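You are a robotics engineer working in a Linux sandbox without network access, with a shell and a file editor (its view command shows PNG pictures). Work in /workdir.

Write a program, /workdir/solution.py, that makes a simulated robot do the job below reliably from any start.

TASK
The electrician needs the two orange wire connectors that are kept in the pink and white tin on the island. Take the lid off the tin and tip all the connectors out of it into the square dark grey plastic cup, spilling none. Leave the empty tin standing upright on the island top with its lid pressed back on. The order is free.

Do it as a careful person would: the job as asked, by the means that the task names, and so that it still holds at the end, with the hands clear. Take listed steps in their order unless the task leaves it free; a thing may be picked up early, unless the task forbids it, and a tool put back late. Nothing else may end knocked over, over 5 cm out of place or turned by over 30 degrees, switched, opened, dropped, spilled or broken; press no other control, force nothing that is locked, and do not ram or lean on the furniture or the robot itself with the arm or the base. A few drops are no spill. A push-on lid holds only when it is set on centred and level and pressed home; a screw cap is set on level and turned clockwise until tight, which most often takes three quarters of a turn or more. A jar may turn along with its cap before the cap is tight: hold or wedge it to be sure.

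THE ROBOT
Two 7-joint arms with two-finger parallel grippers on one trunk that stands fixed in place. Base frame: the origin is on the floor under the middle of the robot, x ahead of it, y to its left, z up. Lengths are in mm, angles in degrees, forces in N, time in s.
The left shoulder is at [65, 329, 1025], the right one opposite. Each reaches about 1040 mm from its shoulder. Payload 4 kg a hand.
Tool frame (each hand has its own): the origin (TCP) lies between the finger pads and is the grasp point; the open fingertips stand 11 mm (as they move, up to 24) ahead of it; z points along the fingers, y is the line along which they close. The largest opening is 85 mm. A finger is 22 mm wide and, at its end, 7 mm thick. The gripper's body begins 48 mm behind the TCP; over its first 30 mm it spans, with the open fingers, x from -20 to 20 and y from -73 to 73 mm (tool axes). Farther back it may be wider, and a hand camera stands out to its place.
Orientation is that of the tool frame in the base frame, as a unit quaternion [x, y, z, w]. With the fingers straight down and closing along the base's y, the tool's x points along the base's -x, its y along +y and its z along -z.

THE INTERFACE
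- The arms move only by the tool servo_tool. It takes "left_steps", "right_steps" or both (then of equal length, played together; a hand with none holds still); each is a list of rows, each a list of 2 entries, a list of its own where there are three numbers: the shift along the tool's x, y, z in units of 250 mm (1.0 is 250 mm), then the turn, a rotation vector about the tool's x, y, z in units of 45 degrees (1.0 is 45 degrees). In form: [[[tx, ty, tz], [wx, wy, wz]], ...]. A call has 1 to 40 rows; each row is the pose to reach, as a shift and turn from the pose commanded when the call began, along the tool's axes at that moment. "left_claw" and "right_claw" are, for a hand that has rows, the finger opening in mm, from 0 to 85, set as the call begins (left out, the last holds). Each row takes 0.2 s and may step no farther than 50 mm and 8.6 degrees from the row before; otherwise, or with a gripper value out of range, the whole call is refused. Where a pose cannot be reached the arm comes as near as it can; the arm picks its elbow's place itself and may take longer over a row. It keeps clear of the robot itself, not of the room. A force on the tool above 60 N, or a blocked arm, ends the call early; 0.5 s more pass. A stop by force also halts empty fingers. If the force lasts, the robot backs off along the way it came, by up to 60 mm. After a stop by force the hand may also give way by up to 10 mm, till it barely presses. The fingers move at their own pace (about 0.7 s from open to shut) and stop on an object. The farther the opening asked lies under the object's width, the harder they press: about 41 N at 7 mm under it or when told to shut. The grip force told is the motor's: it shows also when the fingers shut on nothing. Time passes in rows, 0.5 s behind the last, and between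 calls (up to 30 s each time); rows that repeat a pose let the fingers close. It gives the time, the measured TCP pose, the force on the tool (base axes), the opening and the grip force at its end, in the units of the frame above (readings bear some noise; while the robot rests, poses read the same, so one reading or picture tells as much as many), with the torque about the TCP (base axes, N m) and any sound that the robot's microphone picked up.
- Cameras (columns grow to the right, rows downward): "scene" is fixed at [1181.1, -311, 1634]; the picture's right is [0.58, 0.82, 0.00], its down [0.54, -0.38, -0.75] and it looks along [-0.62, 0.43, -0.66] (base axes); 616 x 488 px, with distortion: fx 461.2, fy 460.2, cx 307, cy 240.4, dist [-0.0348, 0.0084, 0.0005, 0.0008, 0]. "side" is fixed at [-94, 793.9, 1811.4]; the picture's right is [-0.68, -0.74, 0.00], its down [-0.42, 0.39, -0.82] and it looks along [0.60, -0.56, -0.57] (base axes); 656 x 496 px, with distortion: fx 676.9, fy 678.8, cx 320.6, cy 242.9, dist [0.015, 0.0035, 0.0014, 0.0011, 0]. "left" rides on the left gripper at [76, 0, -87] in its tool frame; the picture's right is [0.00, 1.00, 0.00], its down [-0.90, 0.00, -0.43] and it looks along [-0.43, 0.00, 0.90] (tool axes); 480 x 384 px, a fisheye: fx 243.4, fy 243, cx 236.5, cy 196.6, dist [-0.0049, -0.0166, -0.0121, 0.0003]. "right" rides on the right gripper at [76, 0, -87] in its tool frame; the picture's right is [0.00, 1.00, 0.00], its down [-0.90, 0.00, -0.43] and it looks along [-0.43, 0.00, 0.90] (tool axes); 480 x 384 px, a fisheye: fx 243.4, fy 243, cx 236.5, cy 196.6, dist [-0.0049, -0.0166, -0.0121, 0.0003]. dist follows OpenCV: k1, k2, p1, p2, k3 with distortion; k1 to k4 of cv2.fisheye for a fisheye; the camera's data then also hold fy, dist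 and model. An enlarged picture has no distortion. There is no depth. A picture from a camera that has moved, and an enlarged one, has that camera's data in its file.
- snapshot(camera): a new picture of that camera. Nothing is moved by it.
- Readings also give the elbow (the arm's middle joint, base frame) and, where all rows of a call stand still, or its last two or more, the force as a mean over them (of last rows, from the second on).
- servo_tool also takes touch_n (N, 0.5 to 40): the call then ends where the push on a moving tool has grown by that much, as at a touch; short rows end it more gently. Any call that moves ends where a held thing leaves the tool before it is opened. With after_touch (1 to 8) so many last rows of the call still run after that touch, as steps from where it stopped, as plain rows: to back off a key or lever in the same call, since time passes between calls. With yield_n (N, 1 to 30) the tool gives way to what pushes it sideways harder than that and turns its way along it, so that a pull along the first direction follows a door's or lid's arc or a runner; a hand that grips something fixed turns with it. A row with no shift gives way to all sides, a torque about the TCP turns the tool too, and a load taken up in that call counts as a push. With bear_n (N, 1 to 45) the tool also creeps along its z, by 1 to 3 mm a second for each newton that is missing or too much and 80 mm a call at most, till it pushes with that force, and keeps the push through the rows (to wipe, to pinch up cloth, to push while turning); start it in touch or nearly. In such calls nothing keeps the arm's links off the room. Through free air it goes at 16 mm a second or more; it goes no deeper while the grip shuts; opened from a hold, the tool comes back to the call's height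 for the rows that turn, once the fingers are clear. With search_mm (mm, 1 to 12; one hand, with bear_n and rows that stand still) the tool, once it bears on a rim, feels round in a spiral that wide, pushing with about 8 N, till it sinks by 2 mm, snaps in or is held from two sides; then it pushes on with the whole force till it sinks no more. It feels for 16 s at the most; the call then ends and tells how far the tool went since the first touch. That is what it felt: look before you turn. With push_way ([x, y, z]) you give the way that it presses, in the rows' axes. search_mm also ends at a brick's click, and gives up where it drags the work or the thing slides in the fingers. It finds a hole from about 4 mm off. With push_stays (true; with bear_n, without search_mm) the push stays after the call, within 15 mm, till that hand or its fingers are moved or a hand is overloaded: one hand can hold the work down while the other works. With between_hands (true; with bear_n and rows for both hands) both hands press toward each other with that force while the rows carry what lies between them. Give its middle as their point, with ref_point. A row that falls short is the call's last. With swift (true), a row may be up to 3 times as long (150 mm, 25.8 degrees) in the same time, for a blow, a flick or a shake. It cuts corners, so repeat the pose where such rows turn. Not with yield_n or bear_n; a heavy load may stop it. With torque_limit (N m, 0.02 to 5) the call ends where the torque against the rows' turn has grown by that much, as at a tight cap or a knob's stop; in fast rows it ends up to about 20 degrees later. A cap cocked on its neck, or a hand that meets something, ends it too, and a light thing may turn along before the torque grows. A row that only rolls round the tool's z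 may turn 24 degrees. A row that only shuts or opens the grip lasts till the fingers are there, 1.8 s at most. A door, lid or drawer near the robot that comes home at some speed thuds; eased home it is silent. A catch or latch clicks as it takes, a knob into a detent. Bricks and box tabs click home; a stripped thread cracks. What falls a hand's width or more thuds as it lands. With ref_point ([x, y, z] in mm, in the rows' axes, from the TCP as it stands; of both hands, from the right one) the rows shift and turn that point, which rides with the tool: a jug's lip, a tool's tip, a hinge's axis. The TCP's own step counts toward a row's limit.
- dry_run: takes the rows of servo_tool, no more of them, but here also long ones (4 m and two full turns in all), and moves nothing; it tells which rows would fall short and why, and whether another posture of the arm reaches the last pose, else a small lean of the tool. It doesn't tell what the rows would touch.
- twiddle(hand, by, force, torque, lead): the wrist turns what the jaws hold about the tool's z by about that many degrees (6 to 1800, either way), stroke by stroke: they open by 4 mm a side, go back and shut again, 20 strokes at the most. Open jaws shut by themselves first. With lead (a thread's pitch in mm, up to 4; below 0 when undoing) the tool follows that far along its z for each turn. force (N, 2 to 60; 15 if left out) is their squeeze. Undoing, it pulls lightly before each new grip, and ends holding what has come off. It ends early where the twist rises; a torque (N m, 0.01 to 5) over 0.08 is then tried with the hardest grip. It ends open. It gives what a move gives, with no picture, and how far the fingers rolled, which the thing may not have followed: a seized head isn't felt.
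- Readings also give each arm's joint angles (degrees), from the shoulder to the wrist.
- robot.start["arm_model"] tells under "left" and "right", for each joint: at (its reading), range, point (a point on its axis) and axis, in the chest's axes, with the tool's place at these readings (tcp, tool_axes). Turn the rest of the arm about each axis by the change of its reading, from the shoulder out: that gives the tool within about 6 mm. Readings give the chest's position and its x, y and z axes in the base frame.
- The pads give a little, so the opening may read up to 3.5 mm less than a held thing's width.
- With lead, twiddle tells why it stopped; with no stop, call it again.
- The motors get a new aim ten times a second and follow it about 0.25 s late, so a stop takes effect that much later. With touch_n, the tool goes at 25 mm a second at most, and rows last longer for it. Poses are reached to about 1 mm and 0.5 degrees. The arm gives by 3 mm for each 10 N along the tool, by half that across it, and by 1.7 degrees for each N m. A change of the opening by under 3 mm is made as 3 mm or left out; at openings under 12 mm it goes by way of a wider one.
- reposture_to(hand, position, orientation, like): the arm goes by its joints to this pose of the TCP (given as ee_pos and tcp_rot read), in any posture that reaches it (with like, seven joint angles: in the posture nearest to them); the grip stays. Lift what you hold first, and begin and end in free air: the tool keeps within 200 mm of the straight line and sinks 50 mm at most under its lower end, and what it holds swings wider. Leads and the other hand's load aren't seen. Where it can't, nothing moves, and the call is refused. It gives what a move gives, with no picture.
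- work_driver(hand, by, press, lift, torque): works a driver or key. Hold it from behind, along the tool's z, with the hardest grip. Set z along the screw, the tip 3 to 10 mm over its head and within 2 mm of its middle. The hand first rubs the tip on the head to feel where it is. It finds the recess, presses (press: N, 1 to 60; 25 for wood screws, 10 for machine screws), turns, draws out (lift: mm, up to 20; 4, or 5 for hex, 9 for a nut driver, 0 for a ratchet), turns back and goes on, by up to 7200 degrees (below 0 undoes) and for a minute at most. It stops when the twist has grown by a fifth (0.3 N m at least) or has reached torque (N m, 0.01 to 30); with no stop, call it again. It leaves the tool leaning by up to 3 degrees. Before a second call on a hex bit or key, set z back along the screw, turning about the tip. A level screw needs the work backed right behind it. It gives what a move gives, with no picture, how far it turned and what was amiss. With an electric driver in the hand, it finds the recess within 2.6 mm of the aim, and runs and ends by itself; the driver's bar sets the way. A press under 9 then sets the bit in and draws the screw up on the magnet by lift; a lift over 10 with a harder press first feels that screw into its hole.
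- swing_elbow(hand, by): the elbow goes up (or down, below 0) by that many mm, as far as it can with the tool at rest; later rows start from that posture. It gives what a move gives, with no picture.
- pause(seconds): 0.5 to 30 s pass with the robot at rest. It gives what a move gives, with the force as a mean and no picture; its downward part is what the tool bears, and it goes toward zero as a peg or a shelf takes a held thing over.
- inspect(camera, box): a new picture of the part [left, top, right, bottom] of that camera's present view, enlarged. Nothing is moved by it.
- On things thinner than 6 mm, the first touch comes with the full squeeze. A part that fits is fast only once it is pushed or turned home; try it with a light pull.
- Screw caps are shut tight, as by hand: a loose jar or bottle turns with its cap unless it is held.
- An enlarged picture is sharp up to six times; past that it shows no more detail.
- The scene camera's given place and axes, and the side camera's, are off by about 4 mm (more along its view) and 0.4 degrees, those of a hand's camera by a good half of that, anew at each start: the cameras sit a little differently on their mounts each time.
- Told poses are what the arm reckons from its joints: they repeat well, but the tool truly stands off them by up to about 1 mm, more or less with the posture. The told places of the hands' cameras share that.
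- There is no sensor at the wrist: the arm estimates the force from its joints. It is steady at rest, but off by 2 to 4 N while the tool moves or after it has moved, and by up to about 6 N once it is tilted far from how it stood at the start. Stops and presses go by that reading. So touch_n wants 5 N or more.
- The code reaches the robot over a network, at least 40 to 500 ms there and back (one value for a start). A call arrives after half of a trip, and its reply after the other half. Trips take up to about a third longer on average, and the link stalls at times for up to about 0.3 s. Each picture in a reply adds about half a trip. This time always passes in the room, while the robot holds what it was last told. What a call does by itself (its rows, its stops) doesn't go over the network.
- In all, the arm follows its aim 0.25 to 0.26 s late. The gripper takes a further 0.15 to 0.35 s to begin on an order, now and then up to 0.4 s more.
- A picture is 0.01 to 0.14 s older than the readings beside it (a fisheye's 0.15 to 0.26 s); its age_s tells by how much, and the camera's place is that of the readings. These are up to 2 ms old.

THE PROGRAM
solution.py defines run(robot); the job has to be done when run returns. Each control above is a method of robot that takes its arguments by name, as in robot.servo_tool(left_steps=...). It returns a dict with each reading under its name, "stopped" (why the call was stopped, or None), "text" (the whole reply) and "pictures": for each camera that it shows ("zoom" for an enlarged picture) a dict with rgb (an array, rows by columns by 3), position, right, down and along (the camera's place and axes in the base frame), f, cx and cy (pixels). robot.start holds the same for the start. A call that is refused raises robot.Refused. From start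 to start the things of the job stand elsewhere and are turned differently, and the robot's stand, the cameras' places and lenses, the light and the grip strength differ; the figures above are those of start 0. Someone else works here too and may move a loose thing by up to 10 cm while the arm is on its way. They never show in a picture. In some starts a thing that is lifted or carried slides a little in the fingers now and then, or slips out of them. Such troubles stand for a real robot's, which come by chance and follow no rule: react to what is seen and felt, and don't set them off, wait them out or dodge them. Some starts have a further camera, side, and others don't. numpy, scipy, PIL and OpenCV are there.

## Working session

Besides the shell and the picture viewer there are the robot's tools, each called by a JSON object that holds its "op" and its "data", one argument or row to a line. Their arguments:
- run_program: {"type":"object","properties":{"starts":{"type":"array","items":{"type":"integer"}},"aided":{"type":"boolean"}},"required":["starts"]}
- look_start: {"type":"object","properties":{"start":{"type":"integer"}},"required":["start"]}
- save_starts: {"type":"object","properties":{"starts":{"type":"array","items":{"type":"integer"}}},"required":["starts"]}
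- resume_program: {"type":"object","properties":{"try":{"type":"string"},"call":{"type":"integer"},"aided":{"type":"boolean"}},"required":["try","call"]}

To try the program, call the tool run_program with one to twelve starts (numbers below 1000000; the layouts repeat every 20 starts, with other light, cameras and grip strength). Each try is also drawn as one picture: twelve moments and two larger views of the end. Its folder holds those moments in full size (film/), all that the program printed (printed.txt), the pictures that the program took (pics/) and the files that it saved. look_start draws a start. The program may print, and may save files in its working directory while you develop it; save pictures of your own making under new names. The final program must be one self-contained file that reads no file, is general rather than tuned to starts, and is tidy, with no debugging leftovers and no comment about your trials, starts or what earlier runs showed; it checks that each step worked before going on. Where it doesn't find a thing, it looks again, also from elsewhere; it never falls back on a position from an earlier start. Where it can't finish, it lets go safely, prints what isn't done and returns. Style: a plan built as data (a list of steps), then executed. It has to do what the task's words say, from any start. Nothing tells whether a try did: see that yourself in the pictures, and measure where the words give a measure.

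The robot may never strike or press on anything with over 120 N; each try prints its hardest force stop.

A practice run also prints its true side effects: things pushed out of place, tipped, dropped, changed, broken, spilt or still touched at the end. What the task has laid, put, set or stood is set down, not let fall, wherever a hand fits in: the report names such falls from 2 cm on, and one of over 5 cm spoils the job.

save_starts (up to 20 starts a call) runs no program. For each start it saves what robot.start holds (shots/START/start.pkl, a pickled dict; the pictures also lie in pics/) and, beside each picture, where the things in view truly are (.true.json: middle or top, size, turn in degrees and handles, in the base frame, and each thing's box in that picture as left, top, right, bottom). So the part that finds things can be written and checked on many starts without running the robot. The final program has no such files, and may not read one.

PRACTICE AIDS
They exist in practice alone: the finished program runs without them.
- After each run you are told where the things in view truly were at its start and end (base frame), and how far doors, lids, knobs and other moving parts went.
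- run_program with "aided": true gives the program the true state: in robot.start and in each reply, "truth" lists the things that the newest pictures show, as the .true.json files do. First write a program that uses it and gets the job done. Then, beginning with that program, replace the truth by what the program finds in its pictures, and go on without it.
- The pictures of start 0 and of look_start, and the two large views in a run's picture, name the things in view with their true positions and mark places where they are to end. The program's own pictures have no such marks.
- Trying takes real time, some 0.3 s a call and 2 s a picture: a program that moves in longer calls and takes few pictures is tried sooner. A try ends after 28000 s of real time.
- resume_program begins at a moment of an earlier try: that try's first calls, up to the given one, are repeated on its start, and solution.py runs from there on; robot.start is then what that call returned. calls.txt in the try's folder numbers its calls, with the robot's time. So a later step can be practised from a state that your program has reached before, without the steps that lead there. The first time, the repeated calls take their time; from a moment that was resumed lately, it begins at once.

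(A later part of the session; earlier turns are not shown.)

```bash
cd /workdir && ls -la . src dev runs && wc -l src/* dev/* && cat src/1_geometry.py
```

```text
.:
total 84
drwxr-xr-x  9 agent agent  4096 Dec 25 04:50 .
drwxr-xr-x 22 root  root   4096 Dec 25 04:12 ..
drwxr-xr-x  2 agent agent  4096 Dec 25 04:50 __pycache__
drwxr-xr-x  2 agent agent  4096 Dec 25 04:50 dev
drwxr-xr-x  2 agent agent  4096 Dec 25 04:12 pics
drwxr-xr-x  8 agent agent  4096 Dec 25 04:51 runs
drwxr-xr-x 22 agent agent  4096 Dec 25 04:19 shots
-rw-r--r--  1 agent agent 43874 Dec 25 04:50 solution.py
drwxr-xr-x  2 agent agent  4096 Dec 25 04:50 src
drwxr-xr-x  3 agent agent  4096 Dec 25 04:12 start0

dev:
total 3284
drwxr-xr-x 2 agent agent    4096 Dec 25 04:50 .
drwxr-xr-x 9 agent agent    4096 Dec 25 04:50 ..
-rw-r--r-- 1 agent agent    2553 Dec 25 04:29 base.py
-rw-r--r-- 1 agent agent    1076 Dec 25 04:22 cam.py
-rw-r--r-- 1 agent agent    1479 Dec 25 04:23 kin.py
-rw-r--r-- 1 agent agent    4032 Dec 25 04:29 lib.py
-rw-r--r-- 1 agent agent  945519 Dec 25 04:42 m1.png
-rw-r--r-- 1 agent agent 2360745 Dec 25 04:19 m2.png
-rw-r--r-- 1 agent agent     799 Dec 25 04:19 montage.py
-rw-r--r-- 1 agent agent    5147 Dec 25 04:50 stub.py
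-rw-r--r-- 1 agent agent     462 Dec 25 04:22 t1.py
-rw-r--r-- 1 agent agent     670 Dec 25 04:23 t2.py
-rw-r--r-- 1 agent agent     780 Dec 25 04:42 t3.py
-rw-r--r-- 1 agent agent     608 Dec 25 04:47 t4.py

runs:
total 32
drwxr-xr-x 8 agent agent 4096 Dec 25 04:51 .
drwxr-xr-x 9 agent agent 4096 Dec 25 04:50 ..
drwxr-xr-x 4 agent agent 4096 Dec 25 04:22 002_start0
drwxr-xr-x 4 agent agent 4096 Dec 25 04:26 003_start0
drwxr-xr-x 4 agent agent 4096 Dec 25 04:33 004_start0
drwxr-xr-x 4 agent agent 4096 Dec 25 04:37 005_start0
drwxr-xr-x 4 agent agent 4096 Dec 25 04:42 006_start6
drwxr-xr-x 4 agent agent 4096 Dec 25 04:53 007_start23

src:
total 60
drwxr-xr-x 2 agent agent  4096 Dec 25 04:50 .
drwxr-xr-x 9 agent agent  4096 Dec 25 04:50 ..
-rw-r--r-- 1 agent agent  8877 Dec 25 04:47 1_geometry.py
-rw-r--r-- 1 agent agent  4693 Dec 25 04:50 3_rig.py
-rw-r--r-- 1 agent agent  4187 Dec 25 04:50 4_room.py
-rw-r--r-- 1 agent agent 20970 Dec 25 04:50 5_job.py
    222 src/1_geometry.py
    112 src/3_rig.py
     91 src/4_room.py
    405 src/5_job.py
     45 dev/base.py
     23 dev/cam.py
     26 dev/kin.py
     71 dev/lib.py
   3580 dev/m1.png
   8435 dev/m2.png
     16 dev/montage.py
     93 dev/stub.py
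      9 dev/t1.py
     12 dev/t2.py
     13 dev/t3.py
     12 dev/t4.py
  13165 total
"""Empty the wire connectors from the lidded tin into the square cup and shut the tin again.

One hand (the helper) steadies the tin while the other (the worker) pulls the lid off and lays
it down. The worker then pours, stands the tin back, sets the lid on and presses it home.
Lengths are in mm, angles in degrees (joint vectors in radians), forces in N.
"""
from collections import Counter, namedtuple
from itertools import product

import cv2
import numpy as np
from scipy import ndimage
from scipy.spatial.transform import Rotation

# Sizes of the furniture and of the things of the job.
ISLAND_TOP = 890.0
TIN_WIDTH, TIN_HEIGHT = 74.0, 113.0
LID_WIDTH, LID_HEIGHT = 82.0, 18.0
LID_SEAT = 98.0  # from the tin's foot to the lower edge of the shut lid
CUP_WIDTH, CUP_HEIGHT = 110.0, 85.0
CONNECTORS = 2

# The hand: its camera's place, and balls (x, y, z, radius) that cover it, in the tool frame.
OPEN = 85.0
CAMERA_PLACE = np.array([76.0, 0.0, -87.0])
HAND_BALLS = np.array(
    [(0, side * y, z, r) for side in (-1, 1)
     for y, z, r in ((48, 2, 12), (51, -18, 14), (57, -40, 21), (52, -75, 21))]
    + [(0, 0, -72, 26)] + [(0, 0, z, 39) for z in (-115, -155, -195, -235, -275)]
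    + [(-42, 0, -93, 18), (-42, 0, -112, 18), (81, 0, -100, 20), (60, -25, -152, 22), (60, 25, -152, 22)],
    float)
LINK_RADIUS = 50.0

UP = np.array([0.0, 0.0, 1.0])


class Trouble(Exception):
    """A step did not work. `resume` names the step from which to go on, if not the usual one."""

    def __init__(self, reason, resume=None):
        super().__init__(reason)
        self.resume = resume


# ---------------------------------------------------------------------------- geometry

def heading(azimuth):
    return np.array([np.cos(np.radians(azimuth)), np.sin(np.radians(azimuth)), 0.0])


def azimuth_of(vector):
    return float(np.degrees(np.arctan2(vector[1], vector[0])))


def turning(axis, angle):
    return Rotation.from_rotvec(np.radians(angle) * np.asarray(axis, float)).as_matrix()


def flat_distance(a, b):
    return float(np.hypot(a[0] - b[0], a[1] - b[1]))


def hand_axes(azimuth, dip):
    """Tool axes with the fingers `dip` under the level, closing level, the camera on top."""
    ahead, c, s = heading(azimuth), np.cos(np.radians(dip)), np.sin(np.radians(dip))
    x, z = s * ahead + c * UP, c * ahead - s * UP
    return np.column_stack([x, np.cross(z, x), z])


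class Pose:
    """A place `p` and axes `R`. A thing's pose is that of the middle of its underside."""

    def __init__(self, p, R=None):
        self.p = np.array(p, float)
        self.R = np.eye(3) if R is None else R

    def __matmul__(self, other):
        return Pose(self.p + self.R @ other.p, self.R @ other.R)

    @property
    def inverse(self):
        return Pose(-self.R.T @ self.p, self.R.T)

    @property
    def yaw(self):
        return azimuth_of(self.R[:, 0])

    def carry(self, points):
        return np.asarray(points, float) @ self.R.T + self.p

    def shifted(self, shift):
        return Pose(self.p + shift, self.R)

    def raised(self, height):
        return self.shifted(height * UP)

    def spun(self, angle):
        return Pose(self.p, self.R @ turning(UP, angle))

    def gap_to(self, other):
        """Distance and angle to another pose."""
        turn = Rotation.from_matrix(self.R.T @ other.R)
        return float(np.linalg.norm(other.p - self.p)), float(np.degrees(turn.magnitude()))


def standing(x, y, yaw=0.0, z=ISLAND_TOP):
    return Pose((x, y, z), turning(UP, yaw))


def subdivide(poses, step, turn):
    """The path through `poses`, without the first, in pieces of at most `step` and `turn`."""
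    path = []
    for a, b in zip(poses, poses[1:]):
        distance, angle = a.gap_to(b)
        count = max(1, int(np.ceil(max(distance / step, angle / turn))))
        swing = Rotation.from_matrix(a.R.T @ b.R).as_rotvec()
        path += [Pose(a.p + (b.p - a.p) * s, a.R @ Rotation.from_rotvec(swing * s).as_matrix())
                 for s in np.arange(1, count + 1) / count]
    return path


def rounded_square(half, corner, z):
    """Points round a level square with rounded corners."""
    ring = []
    for quarter in range(4):
        middle = np.sqrt(2) * (half - corner) * heading(90 * quarter + 45) + z * UP
        ring += [middle + corner * heading(90 * quarter + a) for a in np.linspace(0, 90, 7)]
    return np.array(ring)


# ---------------------------------------------------------------------------- arm model

class ArmModel:
    """Kinematics of one arm, for choosing grips and postures before moving."""

    def __init__(self, start, hand):
        model = start["arm_model"][hand]
        chest = Pose(start["chest position"], np.array(start["chest axes"]).T)
        self.zero = np.radians(model["at"])
        self.low, self.high = np.radians(model["range"]).T
        self.points = chest.carry(model["point"])
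        axes = np.array(model["axis"]) @ chest.R.T
        self.axes = axes / np.linalg.norm(axes, axis=1, keepdims=True)
        self.cross = np.array([np.cross(np.eye(3), axis) for axis in self.axes])
        self.tool = chest @ Pose(model["tcp"], Rotation.from_matrix(np.array(model["tool_axes"]).T).as_matrix())
        self.shoulder = self.points[1]

    def forward(self, q):
        """The tool's pose, and each joint's place and axis."""
        change = (q - self.zero)[:, None, None]
        turns = np.eye(3) + np.sin(change) * self.cross + (1 - np.cos(change)) * (self.cross @ self.cross)
        R, shift = np.eye(3), np.zeros(3)
        points, axes = np.empty((7, 3)), np.empty((7, 3))
        for i in range(7):
            points[i], axes[i] = R @ self.points[i] + shift, R @ self.axes[i]
            R = R @ turns[i]
            shift = points[i] - R @ self.points[i]
        return Pose(shift, R) @ self.tool, points, axes

    def solve(self, pose, q, rounds=15, easing=0):
        """Joints near `q` that reach `pose`, or None. The first `easing` rounds also relax the posture."""
        for k in range(rounds):
            tool, points, axes = self.forward(q)
            error = np.r_[(pose.p - tool.p) / 300, Rotation.from_matrix(pose.R @ tool.R.T).as_rotvec()]
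            if k >= easing and np.abs(error).max() < 2e-3:
                return q
            jacobian = np.vstack([np.cross(axes, tool.p - points).T / 300, axes.T])
            inverse = jacobian.T @ np.linalg.inv(jacobian @ jacobian.T + 2e-3 * np.eye(6))
            change = inverse @ error
            if k < easing:
                relax = -0.15 * ((2 * q - self.low - self.high) / (self.high - self.low)) ** 5
                relax[2] -= 0.5 * q[2]
                change += relax - inverse @ (jacobian @ relax)
            q = np.clip(q + change * min(1.0, 0.4 / np.abs(change).max()), self.low, self.high)
        return None

    def postures(self, pose):
        """The different elbow-up postures that reach `pose`."""
        wrist = pose.carry((0, 0, -310)) - self.shoulder
        if np.linalg.norm(wrist) > 735:
            return []
        facing = np.radians(azimuth_of(wrist)) * np.sign(self.axes[0, 2])
        found = []
        for twist, bend, roll in product((-1.0, 1.0), (-1.0, 1.0), (-1.5, 1.5)):
            q = self.solve(pose, np.array([facing, 0.6, 0.0, 1.4, twist, bend, roll]), 45, 25)
            if q is not None and abs(q[2]) < 1.3 and all(np.abs(q - other).max() > 0.6 for other in found):
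                found.append(q)
        return found

    def follow(self, poses, q):
        """The joints along a path that begins in posture `q`, or None if it is out of reach."""
        track = []
        for pose in poses:
            q = self.solve(pose, q)
            if q is None:
                return None
            track.append(q)
        return np.array(track)

    def strain(self, track):
        """A cost that grows as a track comes near the ends of the joints' ranges."""
        margin = np.degrees(np.minimum(track - self.low, self.high - track)).min(axis=0)
        wanted = np.array([20, 20, 20, 12, 40, 15, 30])
        stretched = max(0.0, 1 - np.degrees(track[:, 3].min()) / 35)
        return float(10 * np.sum(np.maximum(0, 1 - margin / wanted) ** 2) + 10 * stretched ** 2)

    def balls(self, track):
        """Balls that cover the hand and the arm in all postures of a track."""
        covered = []
        for q in track:
            tool, points, _ = self.forward(q)
            links = np.vstack([np.linspace(points[5], points[3], 6), np.linspace(points[3], points[1], 6)[1:]])
            covered += [np.c_[tool.carry(HAND_BALLS[:, :3]), HAND_BALLS[:, 3]],
                        np.c_[links, np.full(len(links), LINK_RADIUS)]]
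        return np.vstack(covered)


def ball_gap(a, b):
    """The smallest gap between two sets of balls."""
    return float((np.linalg.norm(a[:, None, :3] - b[:, :3], axis=2) - a[:, 3:] - b[:, 3]).min())
```

```bash
cd /workdir && cat src/3_rig.py src/4_room.py
```

```text
# ---------------------------------------------------------------------------- moving the robot

class Rig:
    """The robot's controls in terms of poses in the base frame."""

    def __init__(self, robot):
        self.robot = robot
        self.readings = robot.start
        self.arms = {hand: ArmModel(robot.start, hand) for hand in ("left", "right")}
        self.sounds = []

    def call(self, control, **arguments):
        try:
            reply = getattr(self.robot, control)(**arguments)
        except self.robot.Refused as refusal:
            raise Trouble(f"{control} was refused: {refusal}") from None
        if "left_ee_pos" in reply:
            self.readings = reply
        self.sounds += [sound.strip() for sound in str(reply.get("heard") or "").split(",") if sound.strip()]
        return reply

    def pose(self, hand):
        return Pose(self.readings[f"{hand}_ee_pos"], Rotation.from_quat(self.readings[f"{hand}_tcp_rot"]).as_matrix())

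    def joints(self, hand):
        return np.radians(self.readings[f"{hand}_joint angles"])

    def balls(self, hand):
        return self.arms[hand].balls([self.joints(hand)])

    def opening(self, hand):
        return self.readings[f"{hand}_gripper_width"]

    def holds(self, hand, width):
        return self.readings[f"{hand}_finger_force"] > 8 and abs(self.opening(hand) - width + 0.5) < 2.5

    def moment(self, hand):
        return np.array(self.readings[f"{hand}_moment"])

    def rows(self, hand, path):
        back = self.pose(hand).inverse
        steps = [back @ pose for pose in path]
        return [[(step.p / 250).tolist(), (Rotation.from_matrix(step.R).as_rotvec(degrees=True) / 45).tolist()]
                for step in steps]

    def glide(self, hand, poses, step=40.0, turn=7.5, **options):
        """Move through `poses`; returns why the hand was stopped, or None."""
        poses = list(poses)
        while poses:
            here = self.pose(hand)
            path = subdivide([here] + poses, step, turn)
            count = 1
            while count < min(40, len(path)) and here.gap_to(path[count])[1] < 160:
                count += 1
            stopped = self.call("servo_tool", **{f"{hand}_steps": self.rows(hand, path[:count])}, **options)["stopped"]
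            if stopped:
                return stopped
            distance, angle = self.pose(hand).gap_to(path[count - 1])
            if distance > 10 or angle > 4:
                return f"the {hand} hand fell short by {distance:.0f} mm and {angle:.0f} degrees"
            poses = path[count:]
        return None

    def move(self, hand, poses, **options):
        stopped = self.glide(hand, poses, **options)
        if stopped:
            raise Trouble(stopped)

    def settle(self, hand, pose):
        """Come to `pose` as exactly as the arm can."""
        for _ in range(4):
            self.move(hand, [pose], step=15.0)
            distance, angle = self.pose(hand).gap_to(pose)
            if flat_distance(self.pose(hand).p, pose.p) < 0.5 and distance < 1.2 and angle < 0.5:
                break

    def feel(self, hand, pose, force=6.0, step=3.0):
        """Creep toward `pose`; tells whether something was touched on the way."""
        stopped = self.glide(hand, [pose], step=step, touch_n=force)
        if stopped and "force" not in stopped:
            raise Trouble(stopped)
        return bool(stopped)

    def stay(self, hand, rows, **options):
        return self.call("servo_tool", **{f"{hand}_steps": [[[0, 0, 0], [0, 0, 0]]] * rows}, **options)

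    def jaws(self, hand, opening):
        self.stay(hand, 5, **{f"{hand}_claw": opening})

    def can_follow(self, hand, path):
        reply = self.call("dry_run", **{f"{hand}_steps": self.rows(hand, path)})
        return "fall short" not in reply["text"]

    def reposture(self, hand, pose, q):
        stopped = self.call("reposture_to", hand=hand, position=pose.p.tolist(), like=np.degrees(q).tolist(),
                            orientation=Rotation.from_matrix(pose.R).as_quat().tolist())["stopped"]
        if stopped:
            raise Trouble(stopped)

    def snapshot(self, camera):
        return self.call("snapshot", camera=camera)["pictures"][camera]

    def enlarge(self, camera, picture, points):
        """A new, enlarged picture of the part of `picture` that shows `points`."""
        pixels = project(picture, points)
        size = np.array(picture["rgb"].shape[1::-1])
        low = np.clip(pixels.min(axis=0) - 4, 0, size - 40)
        high = np.clip(pixels.max(axis=0) + 4, low + 40, size)
        box = [int(v) for v in (*low, *high)]
        return self.call("inspect", camera=camera, box=box)["pictures"]["zoom"]


# ---------------------------------------------------------------------------- keeping clear

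class Room:
    """The island top and what stands on it, apart from the things of the job."""

    CELL, REACH, TALLEST = 6.0, 520.0, 260.0

    def __init__(self, middle, points=()):
        """`points` lie on the upper edges of things; each stands for a stump down to the island."""
        self.corner = np.array([middle[0] - self.REACH, middle[1] - self.REACH, ISLAND_TOP])
        side, layers = int(2 * self.REACH / self.CELL), int(self.TALLEST / self.CELL)
        heights = np.zeros((side, side))
        for x, y, z in np.reshape(points, (-1, 3)) - self.corner:
            i, j = int(round(x / self.CELL)), int(round(y / self.CELL))
            if 0 <= i < side and 0 <= j < side:
                heights[i, j] = max(heights[i, j], z)
        tips = heights.copy()
        for radius in (1, 2, 3):
            disc = cv2.getStructuringElement(cv2.MORPH_ELLIPSE, (2 * radius + 1, 2 * radius + 1))
            heights = np.maximum(heights, cv2.dilate(tips, disc) - 15 * (radius - 1))
        free = np.arange(layers) * self.CELL > heights[..., None]
        self.field = ndimage.distance_transform_edt(free) * self.CELL

    def gap(self, balls, things=()):
        """The smallest gap between `balls` and the room or `things`, each a pose, width and height."""
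        centres, radii = balls[:, :3], balls[:, 3]
        cells = (centres - self.corner) / self.CELL
        above = np.maximum(0, cells[:, 2] - self.field.shape[2] + 1) * self.CELL
        distances = ndimage.map_coordinates(self.field, cells.T, order=1, mode="nearest") + above
        distances = np.minimum(distances, centres[:, 2] - ISLAND_TOP)
        for pose, width, height in things:
            outside = np.abs(pose.inverse.carry(centres) - UP * height / 2) - np.array([width, width, height]) / 2
            distances = np.minimum(distances, np.linalg.norm(np.maximum(outside, 0), axis=1))
        return float((distances - radii).min())


def crowding(gap, wanted=35.0):
    """A cost that grows as a gap shrinks."""
    return 20 * max(0.0, 1 - gap / wanted) ** 2 + 3 * max(0.0, -gap)


def tin_balls(poses):
    corners = np.array([(x, y, z) for x in (-17, 17) for y in (-17, 17) for z in (20, 56, 93)], float)
    centres = np.vstack([pose.carry(corners) for pose in poses])
    return np.c_[centres, np.full(len(centres), 27.0)]


# ---------------------------------------------------------------------------- grips and the pour

HIGH = ISLAND_TOP + 310  # height of the tool for changing an arm's posture
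HOLD_DIP = 15.0
POUR_TILT = 140.0
LID_GRIP_HEIGHT = 10.0  # of the tool above the lid's lower edge


def side_grip(tin, azimuth, dip):
    """The tool's pose round the tin's waist, set back so that the palm clears the wall."""
    set_back = 5 + 0.4 * (dip - HOLD_DIP)
    return Pose(tin.p + 56 * UP - set_back * heading(azimuth), hand_axes(azimuth, dip))


def lid_grip(lid, azimuth):
    return Pose(lid.p + LID_GRIP_HEIGHT * UP, hand_axes(azimuth, 90))


def nearest_face(thing, azimuth):
    """The azimuth square to one of a square thing's sides that lies nearest to `azimuth`."""
    return azimuth + (thing.yaw - azimuth + 45) % 90 - 45


def eye_over(point, azimuth, dip=90.0):
    """The tool's pose that puts its camera at `point`."""
    axes = hand_axes(azimuth, dip)
    return Pose(point - axes @ CAMERA_PLACE, axes)


def pouring_tin(cup, grip, azimuth, side, tilt):
    """The tin's pose when tipped by `tilt` over a corner of its mouth, that corner over the cup.

    `grip` is the tool's pose in the tin's frame, whose x points away from the hand. The hand
    keeps pointing along `azimuth`; `side` (1 or -1) picks the corner on its left or right.
    """
    outward = heading(45 * side)
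    R = turning(np.cross(UP, outward), tilt)
    spin = turning(UP, azimuth - azimuth_of(R @ grip.R[:, 2]))
    spout = 48 * outward + TIN_HEIGHT * UP
    clearance = np.interp(tilt, [0, 60, 100], [45, 32, 22]) + max(0.0, TIN_HEIGHT * np.cos(np.radians(tilt)))
    target = cup.p + (CUP_HEIGHT + clearance) * UP - 15 * spin @ outward
    return Pose(target - spin @ R @ spout, spin @ R)
```

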